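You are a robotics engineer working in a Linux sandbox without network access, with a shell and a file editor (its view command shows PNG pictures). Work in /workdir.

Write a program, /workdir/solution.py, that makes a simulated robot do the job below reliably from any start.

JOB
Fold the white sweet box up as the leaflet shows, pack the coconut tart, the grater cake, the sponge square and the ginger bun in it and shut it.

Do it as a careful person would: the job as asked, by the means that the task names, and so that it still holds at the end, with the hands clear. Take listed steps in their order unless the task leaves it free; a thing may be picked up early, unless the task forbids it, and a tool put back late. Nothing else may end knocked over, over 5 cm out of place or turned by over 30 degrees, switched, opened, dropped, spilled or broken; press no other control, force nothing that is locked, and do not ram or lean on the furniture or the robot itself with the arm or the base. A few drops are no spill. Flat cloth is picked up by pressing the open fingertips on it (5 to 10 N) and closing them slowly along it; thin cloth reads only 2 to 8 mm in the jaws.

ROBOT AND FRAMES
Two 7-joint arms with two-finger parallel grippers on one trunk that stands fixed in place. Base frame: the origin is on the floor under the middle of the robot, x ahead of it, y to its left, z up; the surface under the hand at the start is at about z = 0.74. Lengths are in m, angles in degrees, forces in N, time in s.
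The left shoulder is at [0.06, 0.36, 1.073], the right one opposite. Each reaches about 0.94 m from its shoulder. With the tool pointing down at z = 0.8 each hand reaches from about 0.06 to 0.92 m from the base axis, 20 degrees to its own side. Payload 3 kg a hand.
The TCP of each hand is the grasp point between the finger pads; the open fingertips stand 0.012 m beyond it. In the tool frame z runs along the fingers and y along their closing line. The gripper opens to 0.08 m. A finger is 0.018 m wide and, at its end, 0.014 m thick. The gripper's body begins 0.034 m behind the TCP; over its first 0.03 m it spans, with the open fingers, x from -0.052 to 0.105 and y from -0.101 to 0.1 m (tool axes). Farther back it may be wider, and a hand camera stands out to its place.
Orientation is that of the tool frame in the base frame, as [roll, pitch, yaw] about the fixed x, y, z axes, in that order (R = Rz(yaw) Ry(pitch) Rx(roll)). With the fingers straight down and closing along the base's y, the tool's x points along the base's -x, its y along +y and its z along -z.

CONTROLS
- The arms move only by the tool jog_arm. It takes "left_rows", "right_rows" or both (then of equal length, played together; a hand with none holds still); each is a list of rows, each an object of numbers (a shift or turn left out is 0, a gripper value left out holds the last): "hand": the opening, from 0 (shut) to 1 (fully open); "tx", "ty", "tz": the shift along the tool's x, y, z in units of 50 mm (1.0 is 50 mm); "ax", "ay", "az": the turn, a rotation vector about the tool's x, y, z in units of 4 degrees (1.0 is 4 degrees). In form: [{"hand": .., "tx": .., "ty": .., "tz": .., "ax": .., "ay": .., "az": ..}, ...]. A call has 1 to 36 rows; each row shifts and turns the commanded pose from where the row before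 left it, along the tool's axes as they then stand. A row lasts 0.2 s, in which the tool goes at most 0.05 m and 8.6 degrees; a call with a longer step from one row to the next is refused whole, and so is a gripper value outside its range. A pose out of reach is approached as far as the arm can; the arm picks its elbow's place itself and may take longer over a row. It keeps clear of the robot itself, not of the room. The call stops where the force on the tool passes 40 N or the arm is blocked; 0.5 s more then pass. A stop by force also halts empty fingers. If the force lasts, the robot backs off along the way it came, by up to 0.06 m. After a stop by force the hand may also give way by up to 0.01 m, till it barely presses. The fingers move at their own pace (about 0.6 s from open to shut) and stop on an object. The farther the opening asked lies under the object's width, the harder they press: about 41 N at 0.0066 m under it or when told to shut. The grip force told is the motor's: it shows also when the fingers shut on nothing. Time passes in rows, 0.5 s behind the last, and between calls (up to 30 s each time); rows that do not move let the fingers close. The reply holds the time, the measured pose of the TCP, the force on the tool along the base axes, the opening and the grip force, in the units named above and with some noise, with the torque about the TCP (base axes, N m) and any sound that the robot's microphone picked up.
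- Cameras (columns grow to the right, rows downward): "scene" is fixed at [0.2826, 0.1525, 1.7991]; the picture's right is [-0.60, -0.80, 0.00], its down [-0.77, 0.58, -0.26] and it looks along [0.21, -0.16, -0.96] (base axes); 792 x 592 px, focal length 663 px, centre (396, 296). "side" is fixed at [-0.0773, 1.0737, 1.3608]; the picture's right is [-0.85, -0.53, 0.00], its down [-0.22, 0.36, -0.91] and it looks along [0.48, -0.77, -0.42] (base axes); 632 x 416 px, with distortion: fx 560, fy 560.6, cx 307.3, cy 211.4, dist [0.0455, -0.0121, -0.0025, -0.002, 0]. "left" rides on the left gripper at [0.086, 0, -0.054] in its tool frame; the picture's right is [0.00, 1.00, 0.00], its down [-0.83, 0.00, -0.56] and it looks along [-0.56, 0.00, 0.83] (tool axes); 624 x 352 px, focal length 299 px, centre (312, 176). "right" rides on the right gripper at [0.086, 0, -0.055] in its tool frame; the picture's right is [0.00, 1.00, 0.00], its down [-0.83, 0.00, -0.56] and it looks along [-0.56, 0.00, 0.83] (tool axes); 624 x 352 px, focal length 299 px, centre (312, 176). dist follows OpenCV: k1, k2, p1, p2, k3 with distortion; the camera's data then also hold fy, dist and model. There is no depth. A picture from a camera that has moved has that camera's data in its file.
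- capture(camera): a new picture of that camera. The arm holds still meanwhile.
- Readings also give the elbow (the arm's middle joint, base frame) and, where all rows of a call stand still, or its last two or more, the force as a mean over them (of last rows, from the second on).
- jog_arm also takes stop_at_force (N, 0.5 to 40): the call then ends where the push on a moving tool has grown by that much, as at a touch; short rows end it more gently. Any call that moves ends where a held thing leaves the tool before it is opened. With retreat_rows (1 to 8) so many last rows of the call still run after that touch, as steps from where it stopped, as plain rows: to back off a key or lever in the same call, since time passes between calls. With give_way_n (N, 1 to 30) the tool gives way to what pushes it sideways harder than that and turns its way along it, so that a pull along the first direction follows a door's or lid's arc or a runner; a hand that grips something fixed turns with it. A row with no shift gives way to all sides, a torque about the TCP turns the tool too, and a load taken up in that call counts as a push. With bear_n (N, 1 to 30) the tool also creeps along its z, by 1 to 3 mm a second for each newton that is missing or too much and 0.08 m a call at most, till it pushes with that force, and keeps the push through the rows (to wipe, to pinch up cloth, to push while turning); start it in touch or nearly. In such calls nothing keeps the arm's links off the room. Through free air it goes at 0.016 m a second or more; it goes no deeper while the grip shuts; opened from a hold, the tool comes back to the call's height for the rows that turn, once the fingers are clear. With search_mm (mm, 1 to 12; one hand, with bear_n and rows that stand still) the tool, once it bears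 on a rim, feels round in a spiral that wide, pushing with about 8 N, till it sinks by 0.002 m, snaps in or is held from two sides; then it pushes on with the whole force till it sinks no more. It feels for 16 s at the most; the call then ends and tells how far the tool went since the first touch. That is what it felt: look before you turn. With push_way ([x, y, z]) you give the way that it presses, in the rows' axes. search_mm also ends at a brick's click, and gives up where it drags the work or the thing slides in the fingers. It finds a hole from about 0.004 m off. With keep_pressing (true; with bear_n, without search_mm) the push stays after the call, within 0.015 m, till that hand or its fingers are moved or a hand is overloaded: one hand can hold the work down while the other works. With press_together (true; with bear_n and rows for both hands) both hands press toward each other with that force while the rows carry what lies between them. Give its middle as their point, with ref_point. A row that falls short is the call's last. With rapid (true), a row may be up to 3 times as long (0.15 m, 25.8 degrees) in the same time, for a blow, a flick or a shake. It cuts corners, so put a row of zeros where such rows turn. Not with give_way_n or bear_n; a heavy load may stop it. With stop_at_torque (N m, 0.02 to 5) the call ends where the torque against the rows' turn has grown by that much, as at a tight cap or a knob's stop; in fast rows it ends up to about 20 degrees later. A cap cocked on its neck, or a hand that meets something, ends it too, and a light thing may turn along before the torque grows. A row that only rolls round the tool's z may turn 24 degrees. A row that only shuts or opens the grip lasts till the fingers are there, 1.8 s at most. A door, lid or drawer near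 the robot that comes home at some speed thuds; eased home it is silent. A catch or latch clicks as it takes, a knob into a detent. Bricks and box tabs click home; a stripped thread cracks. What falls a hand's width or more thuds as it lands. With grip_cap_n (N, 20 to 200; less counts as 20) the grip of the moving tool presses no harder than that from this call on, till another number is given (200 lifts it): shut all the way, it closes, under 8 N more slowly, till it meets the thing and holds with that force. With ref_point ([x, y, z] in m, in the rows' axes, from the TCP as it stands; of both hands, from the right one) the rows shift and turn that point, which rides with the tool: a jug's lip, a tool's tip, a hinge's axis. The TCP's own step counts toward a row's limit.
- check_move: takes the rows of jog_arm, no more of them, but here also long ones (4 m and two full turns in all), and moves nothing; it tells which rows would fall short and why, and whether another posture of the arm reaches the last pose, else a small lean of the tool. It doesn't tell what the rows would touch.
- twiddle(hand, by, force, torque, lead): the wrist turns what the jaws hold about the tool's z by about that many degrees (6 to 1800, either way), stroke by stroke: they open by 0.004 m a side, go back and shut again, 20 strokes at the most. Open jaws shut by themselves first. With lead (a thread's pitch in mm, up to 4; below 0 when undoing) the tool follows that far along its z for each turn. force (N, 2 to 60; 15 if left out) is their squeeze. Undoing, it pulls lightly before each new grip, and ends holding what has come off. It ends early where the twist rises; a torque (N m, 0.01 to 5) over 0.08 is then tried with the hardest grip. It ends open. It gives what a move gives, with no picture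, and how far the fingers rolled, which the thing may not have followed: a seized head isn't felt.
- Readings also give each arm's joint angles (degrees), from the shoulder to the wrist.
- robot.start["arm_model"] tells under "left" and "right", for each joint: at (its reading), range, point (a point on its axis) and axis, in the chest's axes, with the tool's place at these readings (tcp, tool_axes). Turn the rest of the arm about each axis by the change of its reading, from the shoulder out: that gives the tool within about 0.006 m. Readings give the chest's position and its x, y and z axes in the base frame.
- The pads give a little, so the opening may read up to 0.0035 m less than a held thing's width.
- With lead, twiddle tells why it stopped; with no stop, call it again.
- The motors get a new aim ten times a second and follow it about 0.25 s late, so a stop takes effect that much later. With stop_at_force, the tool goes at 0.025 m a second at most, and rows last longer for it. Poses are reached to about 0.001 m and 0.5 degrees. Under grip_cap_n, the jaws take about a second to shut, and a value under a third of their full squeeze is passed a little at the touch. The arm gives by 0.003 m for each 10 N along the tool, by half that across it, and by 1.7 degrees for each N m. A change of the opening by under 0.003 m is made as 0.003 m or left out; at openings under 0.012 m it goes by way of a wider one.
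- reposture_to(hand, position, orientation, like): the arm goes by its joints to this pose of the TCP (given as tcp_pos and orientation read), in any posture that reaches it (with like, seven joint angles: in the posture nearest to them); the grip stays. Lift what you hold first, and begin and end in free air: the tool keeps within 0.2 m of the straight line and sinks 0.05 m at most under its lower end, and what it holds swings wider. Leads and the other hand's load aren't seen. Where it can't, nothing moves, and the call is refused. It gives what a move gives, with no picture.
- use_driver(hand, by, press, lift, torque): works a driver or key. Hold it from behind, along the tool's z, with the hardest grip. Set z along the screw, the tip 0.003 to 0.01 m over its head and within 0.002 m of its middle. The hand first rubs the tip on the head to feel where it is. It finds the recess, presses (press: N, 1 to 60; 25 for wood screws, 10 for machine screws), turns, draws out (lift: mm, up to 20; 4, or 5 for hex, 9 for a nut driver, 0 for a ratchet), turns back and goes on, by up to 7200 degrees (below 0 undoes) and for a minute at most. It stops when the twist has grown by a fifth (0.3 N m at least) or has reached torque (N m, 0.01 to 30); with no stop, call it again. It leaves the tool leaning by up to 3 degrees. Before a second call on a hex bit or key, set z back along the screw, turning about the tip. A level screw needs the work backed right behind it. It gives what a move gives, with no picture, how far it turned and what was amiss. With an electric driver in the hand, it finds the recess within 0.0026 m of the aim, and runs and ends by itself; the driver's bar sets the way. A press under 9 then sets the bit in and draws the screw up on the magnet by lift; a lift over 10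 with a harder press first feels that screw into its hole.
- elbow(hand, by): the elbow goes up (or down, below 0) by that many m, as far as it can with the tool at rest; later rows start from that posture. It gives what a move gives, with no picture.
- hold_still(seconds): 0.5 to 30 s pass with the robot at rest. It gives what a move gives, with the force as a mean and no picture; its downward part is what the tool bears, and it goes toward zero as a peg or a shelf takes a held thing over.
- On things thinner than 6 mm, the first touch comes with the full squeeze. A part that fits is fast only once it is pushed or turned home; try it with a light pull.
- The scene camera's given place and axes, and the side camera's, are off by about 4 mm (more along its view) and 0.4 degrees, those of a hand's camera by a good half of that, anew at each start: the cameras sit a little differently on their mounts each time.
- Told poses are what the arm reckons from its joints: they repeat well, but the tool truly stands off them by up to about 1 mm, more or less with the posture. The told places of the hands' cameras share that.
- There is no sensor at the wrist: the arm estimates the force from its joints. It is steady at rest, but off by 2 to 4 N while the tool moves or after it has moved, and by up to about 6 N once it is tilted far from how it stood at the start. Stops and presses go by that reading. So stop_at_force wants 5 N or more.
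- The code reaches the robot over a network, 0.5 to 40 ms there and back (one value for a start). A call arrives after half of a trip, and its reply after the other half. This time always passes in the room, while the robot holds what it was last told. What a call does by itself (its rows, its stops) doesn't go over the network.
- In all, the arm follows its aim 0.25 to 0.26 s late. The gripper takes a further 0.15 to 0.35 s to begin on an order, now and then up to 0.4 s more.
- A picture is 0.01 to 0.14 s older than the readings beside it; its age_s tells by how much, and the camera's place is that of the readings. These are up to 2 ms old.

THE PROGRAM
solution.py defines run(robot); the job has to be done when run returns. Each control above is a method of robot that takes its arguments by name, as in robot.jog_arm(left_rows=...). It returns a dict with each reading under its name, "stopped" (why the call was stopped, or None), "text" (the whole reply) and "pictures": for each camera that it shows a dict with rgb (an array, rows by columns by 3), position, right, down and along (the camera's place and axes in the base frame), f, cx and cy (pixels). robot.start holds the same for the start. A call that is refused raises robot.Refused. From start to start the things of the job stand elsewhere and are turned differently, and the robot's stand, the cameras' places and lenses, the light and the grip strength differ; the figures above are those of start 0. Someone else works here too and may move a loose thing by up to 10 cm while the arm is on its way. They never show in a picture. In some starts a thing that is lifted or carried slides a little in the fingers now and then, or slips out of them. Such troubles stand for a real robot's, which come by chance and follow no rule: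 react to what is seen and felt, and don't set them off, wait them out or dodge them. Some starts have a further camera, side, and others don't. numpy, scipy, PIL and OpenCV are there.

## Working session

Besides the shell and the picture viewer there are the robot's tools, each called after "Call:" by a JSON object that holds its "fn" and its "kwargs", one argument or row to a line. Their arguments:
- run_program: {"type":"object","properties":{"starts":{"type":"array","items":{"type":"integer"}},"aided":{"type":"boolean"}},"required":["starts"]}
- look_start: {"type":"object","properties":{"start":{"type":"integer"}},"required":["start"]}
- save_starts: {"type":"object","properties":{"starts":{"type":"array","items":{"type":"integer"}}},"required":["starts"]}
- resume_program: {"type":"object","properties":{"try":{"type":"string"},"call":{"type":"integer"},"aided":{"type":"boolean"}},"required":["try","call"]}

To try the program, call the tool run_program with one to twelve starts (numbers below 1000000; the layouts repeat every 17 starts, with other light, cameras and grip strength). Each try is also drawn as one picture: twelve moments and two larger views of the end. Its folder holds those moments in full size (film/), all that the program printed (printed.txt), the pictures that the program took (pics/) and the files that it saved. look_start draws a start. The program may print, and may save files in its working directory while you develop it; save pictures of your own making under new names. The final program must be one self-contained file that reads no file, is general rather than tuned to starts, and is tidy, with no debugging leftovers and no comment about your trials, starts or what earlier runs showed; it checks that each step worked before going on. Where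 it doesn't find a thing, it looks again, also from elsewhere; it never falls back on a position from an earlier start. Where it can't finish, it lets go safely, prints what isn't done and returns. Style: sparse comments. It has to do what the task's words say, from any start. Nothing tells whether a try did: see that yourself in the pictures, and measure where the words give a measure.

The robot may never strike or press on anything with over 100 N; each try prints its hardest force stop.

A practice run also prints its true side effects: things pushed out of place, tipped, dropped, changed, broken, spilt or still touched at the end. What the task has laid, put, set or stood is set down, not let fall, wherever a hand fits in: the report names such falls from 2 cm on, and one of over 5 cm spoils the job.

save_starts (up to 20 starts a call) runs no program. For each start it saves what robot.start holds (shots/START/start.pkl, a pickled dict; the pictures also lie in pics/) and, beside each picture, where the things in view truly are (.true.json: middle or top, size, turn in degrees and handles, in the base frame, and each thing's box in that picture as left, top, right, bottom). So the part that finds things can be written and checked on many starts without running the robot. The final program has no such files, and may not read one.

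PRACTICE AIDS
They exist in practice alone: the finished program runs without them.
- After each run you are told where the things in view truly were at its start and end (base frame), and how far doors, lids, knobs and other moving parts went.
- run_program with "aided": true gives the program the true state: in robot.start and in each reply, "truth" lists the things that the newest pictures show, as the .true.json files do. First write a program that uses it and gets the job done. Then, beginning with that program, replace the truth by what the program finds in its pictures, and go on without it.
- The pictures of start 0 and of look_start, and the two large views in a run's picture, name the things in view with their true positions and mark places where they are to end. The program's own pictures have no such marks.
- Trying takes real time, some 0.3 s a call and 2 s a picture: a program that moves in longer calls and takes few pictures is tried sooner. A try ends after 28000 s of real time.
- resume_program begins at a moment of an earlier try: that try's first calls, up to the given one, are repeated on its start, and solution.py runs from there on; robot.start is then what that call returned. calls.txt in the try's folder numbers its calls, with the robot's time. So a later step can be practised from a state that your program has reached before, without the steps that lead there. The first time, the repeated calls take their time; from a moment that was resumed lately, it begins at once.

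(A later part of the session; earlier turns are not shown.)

```bash
cd /workdir; sed -n 100,182p runs/147_start56/log.txt | cut -c1-260
```

```text
252 make_room back 1.2s
252 plan r (0, -174, -90, 5, 180) room 39
256 look rs d0 sh0.98 [605. 242. -31.] err[ 0.1 -0.8 -0.2]  0.4s
259 hold r[  -1. -175.   16.] e[-0.5  0.3  9.1] w77.8/0 LS=61 LF=1.0 RS=62 RB?=1.2 LW=1.3 box[-0.5  0.6  2. ] 0 t0
259 == overfold_side 1 t=393
259 plan l -90 room 40
263 look lr d0 sh0.87 [605. 242. -31.] err[-1.2 -0.7 -0.1]  0.3s
273 over l[61. 10. 35.] e[ 1.8 -0.2  6.6] w0.0/29 LS=61 LF=1.0 RS=148 RB=-28 RF=-28 LW?=1.3 RW?=0.7 box[-0.7  1.6  1. ] 0 t0
273 TROUBLE injected at over
273 halt l[61. 10. 35.] e[ 1.8 -0.2  6.6] w0.0/29 r[  -0. -174.   16.] e[-0.4  0.9  9.1] w77.8/0 LS=61 LF=1.0 RS=148 RB=-28 RF=-28 LW?=1.3 RW?=0.7 box[-0.7  1.6  1. ] 0 t0
281 plan l (-40, 0) room 183
282 repost left [-23.6  -2.2  18.1 126.2   1.1  55.9 -77.1] [ -9.8  -2.1   4.6 126.2   0.2  55.9 -76.5]
283 plan r (50, 0) room 160
287 look slr d2 sh0.95 [603. 243. -31.] err[-0.  -0.7 -0.2] RS=87(87)~0.7 RB=0(-11) RF=0(-11) 0.5s
287 == fold_back_corners t=433
287 make_room back 1.1s
287 plan r (0, -174, -90, 5, 180) room 39
290 look rs d0 sh0.94 [603. 243. -31.] err[-0.2 -0.6 -0.3] RB=0(-11) RF=0(-11) 0.4s
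293 hold r[  -1. -175.   16.] e[-0.5  0.4  9.1] w77.8/0 LS=61 LF=1.0 RS=87 RB=-11 RF=-11 LW?=1.3 RW?=0.7 box[-0.1  0.7  2. ] 1 t0
293 == overfold_side 1 t=442
293 plan l -90 room 42
296 look lr d0 sh0.83 [603. 243. -31.] err[-0.2 -0.8 -0.3] RB=0(-11) RF=0(-11) 0.3s
307 over l[61. 10. 33.] e[2.1 0.4 6.4] w0.0/29 LS=61 LF=0.9 RS=150 RB=-36 RF=-36 LW?=1.3 RW?=0.7 box[-0.8  1.7  1. ] 1 t0
311 look lr d0 sh0.84 [603. 243. -30.] err[-0.3 -1.6 -0.2] RS=86(89)~15.0 RB=-10(-16) RF=-10(-16) 0.5s
311 == overfold_side -1 t=463
311 plan l -90 room 60
314 look lr d0 sh0.91 [602. 244. -30.] err[-0.5 -1.5 -0.1]  0.3s
324 over l[-59.  10.  33.] e[0.5 0.1 4.9] w0.0/29 LS=151 LB=-38 LF=-38 RS=89 RB=-16 RF=-16 LW?=1.3 RW?=0.7 box[1.9 1.7 1. ] -1 t0
328 look lr d3 sh0.94 [605. 242. -31.] err[ 0.2 -1.5 -0.3] RB=-10(-16) LS=88(88)~15.0 LB=-10(-16) LF=-10(-16) 0.5s
328 == fold_ear 1 1 t=484
328 plan l 90 room 39
331 look lr d0 sh0.86 [605. 243. -31.] err[-0.1 -1.4 -0.2] LF=-10(-16) 0.3s
335 seize l[ 93. 133.  41.] e[ 0.1  0.4 -0. ] w2.2/38 LS?=88 LB?=-16 LF=-16 RS=85 RB=-10 RF=-16 LW?=1.3 RW=0.7 box[-0.6  1.2  2. ] -0 t0
337 ear l[65. 39. 44.] e[-0.7  0.8  0.6] w2.6/38 LS=88 LB=-16 LF=-16 RS=84 RB=154 RF=-16 LW?=1.3 RW?=0.7 box[0.2 1.7 1. ] -0 t0
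337 TROUBLE injected at ear
337 halt l[65. 39. 44.] e[-0.7  0.8  0.6] w2.6/38 r[  -1. -174.   16.] e[0.4 1.7 9.1] w77.8/0 LS=88 LB=-16 LF=-16 RS=84 RB=154 RF=-16 LW?=1.3 RW?=0.7 box[0.2 1.7 1. ] -0 t0
346 plan l (-40, 0) room 183
347 repost left [-19.2  -2.2  13.7 126.3   0.8  55.8 -76.8] [ -9.8  -2.2   4.6 126.3   0.2  55.9 -76.3]
348 plan r (50, 0) room 160
352 look slr d1 sh0.99 [605. 242. -31.] err[ 0.4 -1.2  0.1] RB=88(89)~2.2 0.5s
352 == fold_back_corners t=525
352 make_room back 1.1s
352 plan r (0, -174, -90, 5, 180) room 39
355 look rs d1 sh0.98 [605. 243. -31.] err[ 0.2 -0.4 -0. ]  0.4s
358 hold r[   0. -175.   16.] e[0.1 0.2 9.3] w77.8/0 LS=88 LB=-16 LF=-16 FW=-0.8 WT=0.4 RS=72 RB=89 RF=-16 LW?=1.2 RW?=0.7 box[-0.4  0.3  2. ] 0 t0
358 == fold_ear 1 1 t=534
358 plan l 90 room 40
361 look lr d0 sh0.95 [605. 242. -31.] err[ 0.2 -0.8  0. ]  0.3s
365 seize l[46. 86. 55.] e[-0.4 -0.2 -0.2] w2.2/38 LS?=88 LB=-16 LF=-16 FW=-0.8 WT=0.4 RS=72 RB=88 RF=-16 LW?=1.2 RW?=0.7 box[-0.6  0.6  2. ] 0 t0
367 ear l[75. 39. 46.] e[-1.1  0.9  0.5] w2.8/38 LS=88 LB=-16 LF=-16 FW=-0.9 WT=0.4 RS=70 RB=154 RF=-15 LW?=1.2 RW?=0.7 box[-0.2  2.   2. ] 0 t0
373 look lr d1 sh0.95 [606. 242. -31.] err[-0.  -1.6 -0.1] RB=91(92)~2.6 0.5s
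373 == fold_ear -1 1 t=553
373 plan l 90 room 77
376 look lr d0 sh0.92 [606. 243. -31.] err[ 0.  -1.3 -0.1]  0.3s
380 seize l[-99. 132.  41.] e[-0.8  0.2 -0.1] w2.2/38 LS=86 LB=-17 LF=-16 RS?=72 RB?=92 RF=-15 LW=1.2 RW?=0.7 box[-0.7  1.1  2. ] 0 t0
382 ear l[-65.  38.  44.] e[ 0.6 -0.1  0.3] w2.6/38 LS=84 LB=155 LF=-16 RS=74 RB=92 RF=-15 LW?=1.2 RW?=0.7 box[-0.7  1.1  2. ] 0 t0
388 look lr d1 sh0.95 [606. 243. -31.] err[-0.3 -1.1 -0.1] LB=90(88)~15.0 0.5s
390 == fold_front t=578
390 carry [605.7 242.9 -31. ] [560. 200.   4.]
390 plan l (1, 0) room 66
395 look ls d1 sh0.98 [605. 242. -31.] err[-0.1 -1.6 -0.2]  0.4s
399 seize l[95. 41. 48.] e[ 0.2  0.6 -0.4] w2.3/38 LS=85 LB=88 LF?=-16 RS=73 RB=92 RF=-15 LW?=1.2 RW=0.6 box[-0.3  0.6  2. ] 0 t0
405 look ls d0 sh0.97 [560. 200.   4.] err[-0.1 -1.1 -0.1]  0.4s
405 make_room front 5.3s
405 plan l (0, 126, 90, 18, 180) room 47
409 look ls d1 sh0.98 [560. 200.   4.] err[-0.4 -0.5 -0. ]  0.4s
412 hold l[  0. 130.  17.] e[0.2 0.4 7.2] w70.2/0 LS=85 LB=88 LF?=-16 RS=73 RB=92 RF?=-15 LW=1.2 RW=0.6 box[0.4 0.5 2. ] 0 t0
412 == fold_ear 1 -1 t=611
412 TROUBLE no posture reaches the work
412 halt l[  0. 130.  17.] e[0.2 0.4 7.2] w70.2/0 r[-121. -860.  336.] e[ 0.7  0.6 -0.2] w77.8/0 LS=85 LB=88 LF?=-16 RS=73 RB=92 RF?=-15 LW=1.2 RW=0.6 box[0.4 0.5 2. ] 0 t0
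416 plan l (-40, 0) room 87
418 plan r (50, 0) room 221
422 look slr d1 sh0.99 [560. 201.   4.] err[ 0.9 -0.9  0.1] RF=-16(-15)~0.9 LB=93(88) 0.6s
422 == fold_front t=626
422 make_room front 1.0s
422 plan l (0, 126, 90, 18, 180) room 43
425 look ls d1 sh0.97 [559. 201.   4.] err[ 0.4 -1.3  0. ] LB=93(88) 0.4s
428 hold l[ -0. 130.  17.] e[-0.2  0.3  7.2] w70.1/0 LS=85 LB=88 LF?=-16 RS=73 RB=92 RF?=-15 LW=1.2 RW=0.6 box[0.7 1.2 2. ] 0 t0
428 == fold_ear 1 -1 t=636
428 TROUBLE no posture reaches the work
428 halt l[ -0. 130.  17.] e[-0.2  0.3  7.2] w70.1/0 r[-88. -67. 298.] e[ 0.2 -0.5  0.2] w77.8/0 LS=85 LB=88 LF?=-16 RS=73 RB=92 RF?=-15 LW=1.2 RW=0.6 box[0.7 1.2 2. ] 0 t0
433 repost left [-44.1  -5.    8.9 124.9   0.8  55.1 -35.3] [-35.  -5.   0. 125.   0.  55. -35.]
434 plan l (-40, 0) room 87
```

```bash
cd /workdir; sed -n 186,245p runs/147_start57/log.txt | cut -c1-260
```

```text
452 seize r[ -96. -124.   39.] e[ 0.2 -0.1  0. ] w2.7/39 LB=88 LS=86 LW?=1.1 LID=0.5 RB=92 RS?=76 LF=-16 RW=0.6 RF?=60 box[0.4 0.6 2. ] 0 t0
454 ear r[-44. -68.  44.] e[0.3 1.7 0.5] w2.7/38 LB=88 LS=85 LW?=1.1 LID=0.5 RB=92 RS?=76 LF=108 RW?=0.6 RF=60 box[0.1 1.5 2. ] 0 t0
460 look rl d1 sh0.92 [561. 270. -20.] err[-0.6 -0.6 -0.2] LF=61(60)~3.2 0.6s
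460 == raise_front t=671
460 plan r 180 room 33
463 look rl d1 sh0.88 [561. 270. -20.] err[-1.  -1.  -0.4]  0.3s
466 table r[   0. -155.   16.] e[0.5 0.6 3.9] w74.0/1 LB=88 LS?=85 LW?=1.1 LID=0.4 RB=92 RS?=76 LF=60 RW=0.6 RF=60 box[0.6 1.3 1. ] 0 t0
472 prelude r[  -1. -154.   18.] e[-0.6  0.8  0.3] w73.7/0 LB=88 LS?=85 LW?=1.1 LID=0.4 RB=92 RS?=76 LF=60 RW=0.6 RF=60 box[0.2 2.3 1. ] 0 t0
487 stroke r[   1. -119.   64.] e[ 0.5 -1.1  1.7] w74.5/3 LB=88 LS?=85 LW?=1.1 LID=0.4 RB=92 RS?=76 LF=60 WT=51 RW=0.6 IW=15 RF=60 box[0.8 3.5 1. ] 0 t0
491 look rl d2 sh0.91 [562. 272. -20.] err[-0.9 -1.3 -0.2] WT=28(25)~2.2 0.6s
495 shut r[   0. -173.   37.] e[0.2 3.1 6.5] w7.3/40 LB=88 LS?=85 LW?=1.1 LID=0.4 RB=92 RS?=76 LF=60 WT=28 RW=0.6 IW=12 RF=60 box[0.4 1.5 2. ] 0 t0
497 flip r[  -0. -156.   55.] e[-0.1 -0.7  0.6] w2.2/39 LB=88 LS?=85 LW?=1.1 LID=0.4 RB=92 RS?=76 LF=60 FW=1.8 WT=52 RW=0.6 IW=15 RF=60 box[0.7 0.6 1. ] 0 t0
499 front up r[ -0. -79. 101.] e[-0.6 -1.3  0.6] w2.2/39 LB=88 LS?=85 LW?=1.1 LID=0.4 RB=92 RS?=76 LF=83 FW=74 WT=33 RW=0.6 IW=4 RF=83 box[0.7 0.6 2. ] 0 t0
499 TROUBLE injected at front up
499 halt l[  1. 130.  17.] e[1.4 1.7 7.1] w69.9/0 r[ -0. -79. 101.] e[-0.6 -1.3  0.6] w2.2/39 LB=88 LS?=85 LW?=1.1 LID=0.4 RB=92 RS?=76 LF=83 FW=74 WT=33 RW=0.6 IW=4 RF=83 box[0.7 0.6 2. ] 0 t0
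501 jog_arm TEXT ['right hand out of reach, approached as far as the arm can: row 3 (row 3: the arm is stretched; short by 0.006 m and 0.0 degrees)'] STOP None
502 jog_arm TEXT ['right hand out of reach, approached as far as the arm can: row 1 (row 1: the arm is stretched; short by 0.005 m and 0.0 degrees)'] STOP None
503 jog_arm TEXT ['right hand out of reach, approached as far as the arm can: row 1 (row 1: the arm is stretched; short by 0.004 m and 0.0 degrees)'] STOP None
504 jog_arm TEXT ['right hand out of reach, approached as far as the arm can: row 1 (row 1: the arm is stretched; short by 0.003 m and 0.0 degrees)'] STOP None
511 repost left [-43.7  -5.1   8.5 125.    0.9  55.1 -35.7] [-35.  -5.   0. 125.   0.  55. -35.]
512 plan l (-40, 0) room 131
514 plan r (50, 0) room 169
518 look slr d1 sh0.99 [563. 272. -20.] err[ 0.7  0.4 -0.1] FW=35(38)~0.8 WT=35(28)~1.5 0.7s
518 == fold_front t=748
518 carry [562.7 272.4 -20.1] [560. 235. -20.]
518 plan l (1, 0) room 67
523 look ls d1 sh0.98 [563. 272. -20.] err[ 0.5 -0.2 -0.1] WT=36(28) LB=93(88) 0.4s
527 seize l[94. 40. 48.] e[-0.3  0.4  0.2] w2.2/39 LB=88 LS=72 LW?=1.1 RB=92 RS=73 LF?=64 FW=37 WT=28 RW=0.6 IW=4 RF=65 box[-0.9  0.9  2. ] 0 t0
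533 look ls d2 sh0.97 [559. 234. -20.] err[-0.  -1.3 -0. ] FW=31(36) WT=39(28) LB=92(88) 0.5s
533 make_room front 14.6s
533 plan l (0, 126, 90, 18, 180) room 23
537 look ls d1 sh0.98 [559. 235. -20.] err[ 0.2 -0.5  0. ] LB=93(88) 0.5s
540 hold l[  0. 129.  17.] e[ 0.3 -0.2  7.1] w69.9/0 LB=88 LS=72 LW=1.1 RB=92 RS=70 LF=63 FW?=36 WT?=28 RW=0.6 IW?=4 RF?=61 box[-0.4  0.4  1. ] 0 t0
540 == raise_front t=792
540 plan r 180 room 24
544 look rl d1 sh0.90 [558. 234. -20.] err[-0.9 -1.9  0.5] WT=39(28) LB=93(88) 0.3s
548 jog_arm TEXT [] STOP stopped in row 1 (right hand): the force on the tool passed its limit at 40 N (the readings are from after the stop); the commanded pose is now the measured one
548 TROUBLE stopped in row 1 (right hand): the force on the tool passed its limit at 40 N (the readings are from after the stop); the commanded pose is now the measured one
548 halt l[  2. 129.  18.] e[ 1.2 -1.3  7.4] w69.9/0 r[   0. -164.   47.] e[0. 0. 0.] w2.7/39 LB=88 LS?=72 LW?=1.1 RB=92 RS?=70 LF=60 WT=47 RW=0.6 IW=16 RF=60 box[-0.8 -3.7  2. ] 0 t0
556 plan l (-40, 0) room 125
558 plan r (50, 0) room 185
562 look slr d4 sh0.99 [556. 231. -20.] err[ 0.4 -0.2 -0.1] FW=14(14)~1.4 WT=28(28)~2.4 LB=95(88) 0.7s
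562 == fold_front t=826
562 make_room front 1.2s
562 plan l (0, 126, 90, 18, 180) room 20
565 look ls d0 sh0.96 [556. 231. -21.] err[ 0.2 -0.4 -0.3] LB=96(88) 0.5s
568 hold l[  0. 130.  17.] e[ 0.2 -0.1  6.9] w69.9/0 LB=88 LS=72 LW=1.0 RB=92 RS=72 LF?=60 FW?=14 WT?=28 RW=0.6 IW?=3.8 RF=60 box[-0.3  0.3  1. ] 1 t0
568 == raise_front t=835
568 plan r 180 room 21
571 look rl d1 sh0.89 [556. 230. -21.] err[-1.2 -0.5 -0.4] LB=96(88) 0.3s
575 shut r[  -0. -173.   36.] e[-0.5  3.2  6.6] w8.1/39 LB=88 LS?=72 LW?=1.0 RB=92 RS?=72 LF=60 WT=28 RW=0.6 IW=12 RF=60 box[0.9 0.9 2. ] 1 t0
577 flip r[  -0. -156.   53.] e[-0.5 -0.5  0.8] w2.4/39 LB=88 LS?=72 LW?=1.0 RB=92 RS?=72 LF=60 FW=2.3 WT=51 RW=0.6 IW=14 RF=60 box[0.9 0.9 1. ] 1 t0
579 front up r[ -0. -79. 101.] e[-0.4 -1.   0.2] w2.4/39 LB=88 LS?=72 LW?=1.0 RB=92 RS?=72 LF=84 FW=75 WT=32 RW=0.6 IW=4 RF=84 box[1.8 1.3 2. ] 1 t0
585 look rl d1 sh0.93 [557. 231. -21.] err[-0.1  0.1 -0.2] FW=38(39)~1.8 WT=27(28)~4.4 LB=96(88) 0.7s
585 plan r 180 room 53
588 look rl d0 sh0.96 [557. 231. -21.] err[-0.2  0.2 -0.2] LB=96(88) 0.3s
591 roll r[   0. -145.   94.] e[0.1 0.3 0.2] w52.1/0 LB=88 LS?=72 LW?=1.0 RB=92 RS?=72 LF=75 FW=55 WT=44 RW=0.6 IW=9 RF=75 box[ 0.3 -0.1  1. ] 1 t0
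592 roll r[   0. -116.   88.] e[0.3 0.1 1.7] w52.1/0 LB=88 LS?=72 LW?=1.0 RB=92 RS?=72 LF=82 FW=69 WT=58 RW=0.6 IW=13 RF=81 box[ 0.3 -0.1  1. ] 1 t0
593 roll r[  1. -96.  76.] e[0.5 1.4 4.6] w52.1/0 LB=88 LS?=72 LW?=1.0 RB=92 RS?=72 LF=98 FW=82 WT=66 RW=0.6 IW=17 RF=98 box[ 0.3 -0.1  1. ] 1 t0
594 roll r[  0. -89.  63.] e[0.2 1.  3.2] w52.1/0 LB=88 LS=88 LW?=1.0 RB=92 RS?=72 LF=91 FW=87 WT=86 RW?=0.6 IW=15 RF=91 box[ 0.3 -0.1  1. ] 1 t0
```

```bash
cd /workdir; cat src/a_core.py
```

```text
"""Fold the sweet box, pack the four sweets and shut it.

Lengths are in mm, angles in degrees. Poses are (point, axes) pairs in the work frame: its origin is
on the table under the middle of the box's base, u runs across the blank, v toward the lid.
"""
from contextlib import suppress
from itertools import cycle, islice

import cv2
import numpy as np
from scipy.linalg import block_diag, cholesky
from scipy.spatial.transform import Rotation

HANDS = ('left', 'right')
CAMERAS = ('scene', *HANDS)
OTHER = {'left': 'right', 'right': 'left'}
SHORT_OF_IT = 'a pose was out of reach'


class Trouble(Exception):
    """A step did not go as planned."""


def V(*a):
    return np.array(a, float)


def sind(a):
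    return np.sin(np.radians(a))


def cosd(a):
    return np.cos(np.radians(a))


def spin(axis, a):
    """The turn about a unit axis, by one angle or by each of many."""
    K, a = np.cross(np.eye(3), axis), np.asarray(a, float)[..., None, None]
    return np.eye(3) + sind(a) * K + (1 - cosd(a)) * (K @ K)


def Rx(a):
    return spin((1, 0, 0), a)


def Ry(a):
    return spin((0, 1, 0), a)


def Rz(a):
    return spin((0, 0, 1), a)


def span(a, b, step):
    """Even steps from a to b, without a."""
    return np.linspace(a, b, int(np.ceil(abs(b - a) / step)) + 1)[1:]


def tool(yaw, lean=0.0, roll=0.0):
    """Fingers down, closing along yaw + 90; the hand leans toward yaw, then rolls about the fingers."""
    return Rz(yaw) @ Ry(lean) @ np.diag([-1.0, 1.0, -1.0]) @ Rz(roll)


def at(point, offset, R):
    """The pose that puts the tool's point `offset` on `point`."""
    return V(*point) - R @ V(*offset), R


def moved(pose, du=0.0, dv=0.0, dz=0.0):
    return pose[0] + V(du, dv, dz), pose[1]


def about(pose, point, R):
    return V(*point) + R @ (pose[0] - V(*point)), R @ pose[1]


def between(a, b, n):
    turn = Rotation.from_matrix(a[1].T @ b[1]).as_rotvec()
    return [(a[0] + (b[0] - a[0]) * t, a[1] @ Rotation.from_rotvec(turn * t).as_matrix())
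            for t in np.arange(1, n + 1) / n]


def pieces(a, b, step, turn):
    angle = np.degrees(Rotation.from_matrix(a[1].T @ b[1]).magnitude())
    return max(1, int(np.ceil(max(np.linalg.norm(b[0] - a[0]) / step, angle / turn) - 1e-6)))


# ---------------------------------------------------------------- arm model (the left arm mirrors the right)

LINKS = [(0, 0, 0), (0, 0, -90), (0, 316, 90), (82.5, 0, 90), (-82.5, 384, -90), (0, 0, 90), (88, 0, 90)]
SIGN = V(1, 1, 1, -1, 1, -1, 1)
ZERO = V(0, 0, 0, 0, 0, 180, 45)
LOW = V(-164, -99, -164, 6, -164, -33, -209)
HIGH = V(164, 99, 164, 174, 164, 179, 119)
SHOULDER = V(60, -360, 1073)
MIRROR = {'left': V(1, -1, 1), 'right': V(1, 1, 1)}
FLANGE = np.block([[Rz(135), V(0, 0, 207)[:, None]], [V(0, 0, 0, 1)]])
PARK = V(-35, -5, 0, 125, 0, 55, -35)
CAPSULES = [(1, (0, 0, -70), (0, 0, 70), 62), (1, (0, 0, 0), (0, -190, 0), 60), (2, (0, 0, -120), (0, 0, -70), 58),
            (2, (0, 0, -70), (82, 55, 0), 56), (3, (0, 0, -58), (0, 0, 58), 56), (3, (0, 0, 55), (-82, 75, 0), 56),
            (4, (0, 0, -300), (0, 0, -220), 57), (4, (0, 15, -215), (0, 55, -150), 50),
            (4, (0, 70, -150), (0, 90, -20), 34), (4, (0, 45, 0), (0, 82, 0), 50), (5, (0, 0, -10), (0, 0, 15), 50),
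            (5, (20, 0, 10), (88, 0, 5), 48), (5, (88, -25, 0), (88, 45, 0), 47), (6, (0, 0, 50), (0, 0, 75), 46),
            (6, (30, 30, 82), (58, 58, 82), 27), (7, (0, -75, -95), (0, 75, -95), 32),
            (7, (0, -78, -58), (0, 78, -58), 26), (7, (88, 0, -55), (30, 0, -88), 20),
            (7, (-38, 0, -58), (-38, 0, -75), 22), (7, (0, -40, -3), (0, 40, -3), 15)]
BALLS = np.array([(link, *(V(*a) + (V(*b) - a) * t), 1, r) for link, a, b, r in CAPSULES
                  for t in np.linspace(0, 1, int(np.linalg.norm(V(*b) - a) / (0.8 * r)) + 2)])
BALL_LINK, BALL_R = BALLS[:, 0].astype(int), BALLS[:, 5]


def frames(q):
    t = np.radians(q * SIGN + ZERO)
    T = np.eye(4)
    T[:3, 3] = SHOULDER
    out = []
    for i, (a, d, twist) in enumerate(LINKS):
        c, s, ca, sa = np.cos(t[..., i]), np.sin(t[..., i]), cosd(twist), sind(twist)
        o = 0 * c
        A = np.stack([c, -s, o, o + a, s * ca, c * ca, o - sa, o - d * sa,
                      s * sa, c * sa, o + ca, o + d * ca, o, o, o, o + 1], -1)
        T = T @ A.reshape(*c.shape, 4, 4)
        out.append(T)
    return np.stack(out + [T @ FLANGE], -3)


def mirrored(hand, pose):
    m = MIRROR[hand]
    return pose[0] * m, pose[1] * np.outer(m, m)


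def tool_pose(hand, q):
    T = frames(q)[7]
    return mirrored(hand, (T[:3, 3], T[:3, :3]))


def screws(hand, q):
    """For each joint, the turn w and shift v for one degree: a point p of the hand goes by w x p + v."""
    F, m = frames(q)[:7], MIRROR[hand]
    w = np.radians(F[:, :3, 2] * SIGN[:, None] * m * m.prod())
    return np.hstack([w, np.cross(F[:, :3, 3] * m, w)])


def follow(hand, q, pose, rounds):
    """Least joint change from each posture in q to the pose, and how far each ends from it."""
    p, R = mirrored(hand, pose)
    for _ in range(rounds):
        F = frames(q)
        axes, tcp = F[:, :7, :3, 2] * SIGN[:, None], F[:, 7:, :3, 3]
        miss = np.hstack([(p - tcp[:, 0]) / 200,
                          Rotation.from_matrix(R @ F[:, 7, :3, :3].transpose(0, 2, 1)).as_rotvec()])
        J = np.concatenate([np.cross(axes, tcp - F[:, :7, :3, 3]) / 200, axes], 2)
        dq = (J @ np.linalg.solve(J.transpose(0, 2, 1) @ J + 1e-4 * np.eye(6), miss[..., None]))[..., 0]
        dq *= np.minimum(1, 0.4 / (np.abs(dq).max(1, keepdims=True) + 1e-9))
        q = np.clip(q + np.degrees(dq), LOW, HIGH)
    return q, 200 * np.linalg.norm(miss, axis=1)


def balls(hand, q):
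    F = frames(np.asarray(q, float))[..., BALL_LINK, :3, :]
    return np.einsum('...ij,...j->...i', F, BALLS[:, 1:5]) * MIRROR[hand]


def arm_gap(A, B):
    """Least distance between two arms, each given by its balls."""
    d = (A * A).sum(-1)[..., :, None] + (B * B).sum(-1)[..., None, :] - 2 * A @ np.swapaxes(B, -1, -2)
    return (np.sqrt(np.maximum(d, 0)) - BALL_R[:, None] - BALL_R).min((-1, -2))


def block_gap(P, blocks):
    """Distance from each point to the nearest of some blocks (centre, axes, half sizes)."""
    gap = np.full(P.shape[:-1], 1e3)
    for centre, axes, half in blocks:
        d = np.abs((P - centre) @ axes) - half
        gap = np.minimum(gap, np.linalg.norm(np.maximum(d, 0), axis=-1) + np.minimum(d.max(-1), 0))
    return gap


def solid_gap(P, blocks):
    """Least distance from an arm to some blocks and to the robot's columns."""
    foot = np.stack([P[..., 0] - SHOULDER[0], np.abs(P[..., 1]) + SHOULDER[1],
                     np.maximum(P[..., 2] - SHOULDER[2], 0)], -1)
    column = np.where(BALL_LINK >= 4, np.linalg.norm(foot, axis=-1) - 145, 1e3)
    return (np.minimum(column, block_gap(P, blocks)) - BALL_R).min(-1)


class Plan:
    """One way for a hand to go through a list of poses; room is the least margin on the way."""

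    def __init__(self, hand, key, poses, path, body, room, cost):
        self.hand, self.key, self.poses, self.path, self.body = hand, key, poses, path, body
        self.room, self.cost = room, cost


class Arms:
    """Moves the two arms in the work frame."""

    def __init__(self, robot):
        self.robot, self.last = robot, robot.start
        self.table, self.spot = 740.0, V(0, 0, 0)
        self.things, self.clicks = {}, 0
        self.barred, self.begun = {h: [] for h in HANDS}, dict.fromkeys(HANDS, PARK)
        self.fix = {camera: np.zeros(13) for camera in CAMERAS}
        self.aim = {h: self.measured(h) for h in HANDS}

    @property
    def origin(self):
        return V(*self.spot[:2], self.table)

    @property
    def axes(self):
        return Rz(self.spot[2])

    def blocks(self, but=()):
        """What stands on the table."""
        return [block for name, block in self.things.items() if name not in but]

    def measured(self, hand):
        axes = Rotation.from_euler('xyz', self.last[hand + '_orientation'], degrees=True).as_matrix()
        return 1000 * V(*self.last[hand + '_tcp_pos']), axes

    def joints(self, hand):
        return V(*self.last[hand + '_joint angles'])

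    def width(self, hand):
        return 1000 * self.last[hand + '_width']

    def force(self, hand):
        return self.axes.T @ V(*self.last[hand + '_ft_force'])

    def world(self, pose):
        return self.origin + self.axes @ pose[0], self.axes @ pose[1]

    def local(self, pose):
        return self.axes.T @ (pose[0] - self.origin), self.axes.T @ pose[1]

    def true(self, hand, pose, sign=1, q=None):
        """Where the tool truly is at a pose that the arm tells; with sign -1, the other way round."""
        w, v = np.split(sign * self.fix[hand][6:] @ screws(hand, self.joints(hand) if q is None else q), 2)
        return pose[0] + np.cross(w, pose[0]) + v, Rotation.from_rotvec(w).as_matrix() @ pose[1]

    def pose(self, hand):
        return self.local(self.true(hand, self.aim[hand]))

    def lag(self, hand):
        """How far the tool is pushed off its aim."""
        return self.axes.T @ (self.measured(hand)[0] - self.aim[hand][0])

    def height(self, hand):
        return (self.pose(hand)[0] + self.lag(hand))[2]

    def call(self, name, **arguments):
        try:
            reply = getattr(self.robot, name)(**arguments)
        except self.robot.Refused as refusal:
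            raise Trouble(f'{name} was refused: {refusal}') from None
        self.last = {**self.last, **reply}
        self.clicks += sum(line.count('click') for line in reply['text'].splitlines() if line.startswith('heard'))
        return reply

    def wait(self, seconds):
        self.call('hold_still', seconds=seconds)

    def move(self, ways, step=40, turn=7, widths=None):
        """Take each hand through its list of poses; a stop for a lost hold is left to the next check of the grip."""
        ways, widths = {h: [self.true(h, self.world(p), -1) for p in way] for h, way in ways.items()}, widths or {}
        for _ in range(5):
            path, fault = self.split(ways, step, turn), None
            while path and not fault:
                fault = self.jog(path[:36], widths)
                path = path if fault else path[36:]
            if not fault:
                return
            if 'left the tool' not in fault and fault != SHORT_OF_IT:
                break
            ways = {h: [poses[h] for poses in self.remainder(path)] for h in ways}
            widths = {h: width for h, width in widths.items() if not width or abs(self.width(h) - width) > 3}
        for hand in ways if fault == SHORT_OF_IT else ():
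            self.barred[hand].append(self.begun[hand])
        raise Trouble(fault)

    def split(self, ways, step, turn):
        """Short straight pieces that the hands go through together."""
        ways, path = {h: [self.aim[h], *way] for h, way in ways.items()}, []
        for i in range(1, max(map(len, ways.values()))):
            legs = [(way[min(i - 1, len(way) - 1)], way[min(i, len(way) - 1)]) for way in ways.values()]
            n = max(pieces(*leg, step, turn) for leg in legs)
            path += [dict(zip(ways, poses)) for poses in zip(*[between(*leg, n) for leg in legs])]
        return path

    def remainder(self, path):
        """What is left of a path from where the hands have stopped."""
        left = [sum(pieces(self.aim[h], pose, 0.1, 0.1) for h, pose in poses.items()) for poses in path[:36]]
        return path[min(int(np.argmin(left)) + 1, len(path) - 1):]

    def jog(self, path, widths):
        rows = {h + '_rows': [] for h in path[0]}
        for poses in path:
            for h, (p, R) in poses.items():
                p0, R0 = self.aim[h]
                row = np.r_[R0.T @ (p - p0) / 50, Rotation.from_matrix(R0.T @ R).as_rotvec(degrees=True) / 4]
                row = dict(zip(('tx', 'ty', 'tz', 'ax', 'ay', 'az'), map(float, row)))
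                rows[h + '_rows'].append({**row, 'hand': float(widths[h]) / 80} if h in widths else row)
                self.aim[h] = p, R
        try:
            reply = self.call('jog_arm', **rows)
            fault = reply['stopped'] or ('out of reach' in reply['text'] and SHORT_OF_IT)
        except Trouble as trouble:
            fault = str(trouble)
        if fault:
            self.aim.update({h: self.measured(h) for h in path[0]})
        return fault

    def go(self, hand, *poses, width=None, **pace):
        self.move({hand: poses}, widths=None if width is None else {hand: width}, **pace)

    def shift(self, hand, du=0.0, dv=0.0, dz=0.0, **pace):
        self.go(hand, moved(self.pose(hand), du, dv, dz), **pace)

    def grip(self, hand, width):
        self.go(hand, self.pose(hand), width=width)

    def plans(self, hand, variants, near=()):
        """All workable postures for each variant, a list of poses under some key; earlier ones are preferred."""
        found, blocks = [], self.blocks(but=('tray', 'lid', *near))
        for rank, (key, poses) in enumerate(variants.items()):
            way = [self.world(p) for p in poses]
            x, y, _ = way[0][0] * MIRROR[hand] - SHOULDER
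            seeds = [(np.degrees(np.arctan2(y, x)) - 0.7 * swivel, 35, swivel, 100, 0, 50, roll)
                     for swivel in (-75, -50, -25, 0, 25, 50, 75) for roll in (-160, -45, 70)]
            q, miss = follow(hand, np.vstack([seeds, self.joints(hand)]), way[0], 22)
            q = q[miss < 1]
            for posture in self.barred[hand]:
                q = q[np.abs(q - posture).max(1) > 15]
            q = q[np.unique(np.round(q / 8), axis=0, return_index=True)[1]]
            if not len(q):
                continue
            path, worst = [q], np.zeros(len(q))
            for a, b in zip(way, way[1:]):
                for pose in between(a, b, pieces(a, b, 70, 20)):
                    q, miss = follow(hand, q, pose, 4)
                    path.append(q)
                    worst = np.maximum(worst, miss)
            path = np.stack(path, 1)
            body = balls(hand, path)
            slack = np.minimum(np.minimum(path - LOW, HIGH - path).min(-1), path[..., 3] - 28)
            low = (body[..., 2] - BALL_R)[..., BALL_LINK < 7].min(-1) - self.table - 50
            room = np.minimum.reduce([4 * (slack - 2), low, 2 * solid_gap(body, blocks)]).min(1)
            change = np.abs(path[:, 0] - self.joints(hand)) @ V(1, 1, 1, 1, 1, 1, 0.4)
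            cost = (min(2, 12 / len(variants)) * rank + 0.03 * change + 0.04 * np.abs(path[:, 0, [2, 4]]).sum(1)
                    + 0.5 * np.maximum(0, 50 - path[..., 3].min(1)))
            found += [Plan(hand, key, poses, *f) for f, w in zip(zip(path, body, room, cost), worst) if w < 1]
        return sorted((p for p in found if p.room > 0), key=lambda p: -self.merit(p.room, p.cost))

    @staticmethod
    def merit(room, cost):
        return min(room, 40) - cost

    def choose(self, variants, hands=HANDS, busy=False, near=()):
        """The best plan for a job of one hand; with busy, the other hand has to stay where it is."""
        found = []
        for hand in hands:
            there = balls(OTHER[hand], self.joints(OTHER[hand]) if busy else PARK)
            for plan in self.plans(hand, variants, near):
                plan.room = min(plan.room, arm_gap(plan.body, there).min() - 10)
                found += [plan] * int(plan.room > 0)
        if not found:
            raise Trouble('no posture reaches the work')
        return max(found, key=lambda p: self.merit(p.room, p.cost))

    def choose_pair(self, hand, own, *others, together=False):
        """The best plans for one hand that holds the work and for each job of the other hand meanwhile."""
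        holds = self.plans(hand, own)
        jobs = [self.plans(OTHER[hand], variants) for variants in others if holds]
        best, top = None, -np.inf
        for hold in holds:
            if self.merit(hold.room, hold.cost) <= top:
                break
            works = [self.partner(hold, plans, together) for plans in jobs]
            room = min([hold.room] + [room for room, _ in works])
            merit = self.merit(room, hold.cost + np.mean([work.cost for _, work in works])) if room > 0 else -np.inf
            if merit > top:
                best, top = (room, [hold] + [work for _, work in works]), merit
        if best is None:
            raise Trouble('no two postures reach the work together')
        for plan in best[1]:
            plan.room = best[0]
        return best[1]

    def partner(self, hold, plans, together):
        """Which of the plans goes best with the other hand's, and the room that they leave."""
        def moments(plan):
            return plan.body[np.linspace(0, len(plan.body) - 1, 5).round().astype(int)]

        best, top = (0, None), -np.inf
        for plan in plans:
            if self.merit(plan.room, plan.cost) <= top:
                break
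            gap = arm_gap(moments(plan), moments(hold)) if together else arm_gap(plan.body, hold.body[-1])
            room = min(plan.room, gap.min() - 10)
            if room > 0 and self.merit(room, plan.cost) > top:
                best, top = (room, plan), self.merit(room, plan.cost)
        return best

    def route(self, hand, goal):
        """Postures to pass on the way to goal, and the least clearance."""
        start, other = self.joints(hand), balls(OTHER[hand], self.joints(OTHER[hand]))
        t = np.linspace(0, 1, 13)[:, None]

        def offset(q, dy, dz):
            p, R = tool_pose(hand, q)
            return follow(hand, q[None], (p + V(0, -dy, dz) * MIRROR[hand], R), 8)[0][0]

        def clearance(way):
            P = balls(hand, np.vstack([a + (b - a) * t for a, b in zip(way, way[1:])]))
            gaps = arm_gap(P, other) - 10, solid_gap(P, self.blocks())
            return min(g.min() + max(0, 25 - min(g[0], g[-1])) for g in gaps)

        ways = [[], [offset((start + goal) / 2, 0, 100)], [offset(start, 0, 120), offset(goal, 0, 120)],
                [offset(start, 150, 30), offset(goal, 150, 30)], [PARK],
                [offset(start, 0, 150), PARK, offset(goal, 0, 150)], [offset(start, 150, 80), PARK, offset(goal, 150, 80)]]
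        rated = [(way + [goal], clearance([start] + way + [goal])) for way in ways]
        return max(rated, key=lambda r: min(r[1], 20) - len(r[0]))

    def travel(self, hand, goal, pose=None):
        """Go through free air to a posture, and to the pose that goes with it."""
        way, clearance = self.route(hand, goal)
        if clearance < 0:
            raise Trouble('no clear way for the arm')
        for q in way:
            start = self.joints(hand)
            n = int(np.abs((q - start) * V(1, 1, 1, 1, 1, 1, 0.3)).max() // 70) + 1
            for k in range(1, n + 1):
                like = start + (q - start) * k / n
                last = pose and q is goal and k == n
                p, R = self.true(hand, self.world(pose), -1, like) if last else tool_pose(hand, like)
                try:
                    reply = self.call('reposture_to', hand=hand, position=(p / 1000).tolist(), like=like.tolist(),
                                      orientation=Rotation.from_matrix(R).as_euler('xyz', degrees=True).tolist())
                finally:
                    self.aim[hand] = self.measured(hand)
                if reply['stopped']:
                    raise Trouble(reply['stopped'])
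                self.aim[hand] = p, R

    def park(self, hand):
        if np.abs(self.joints(hand) - PARK).max() > 5:
            self.travel(hand, PARK)

    def park_both(self):
        for hand in sorted(HANDS, key=lambda hand: -self.route(hand, PARK)[1]):
            self.park(hand)

    def start(self, plan, busy=False):
        """Bring the hand to the plan's first pose, with the other hand out of its way unless that is busy."""
        other = OTHER[plan.hand]
        if not busy and (arm_gap(plan.body, balls(other, self.joints(other))).min() < 60
                         or self.route(plan.hand, plan.path[0])[1] < 20):
            self.park(other)
        self.begun[plan.hand] = plan.path[0]
        try:
            self.travel(plan.hand, plan.path[0], plan.poses[0])
        except Trouble:
            self.barred[plan.hand].append(plan.path[0])
            raise
        return plan.hand
```

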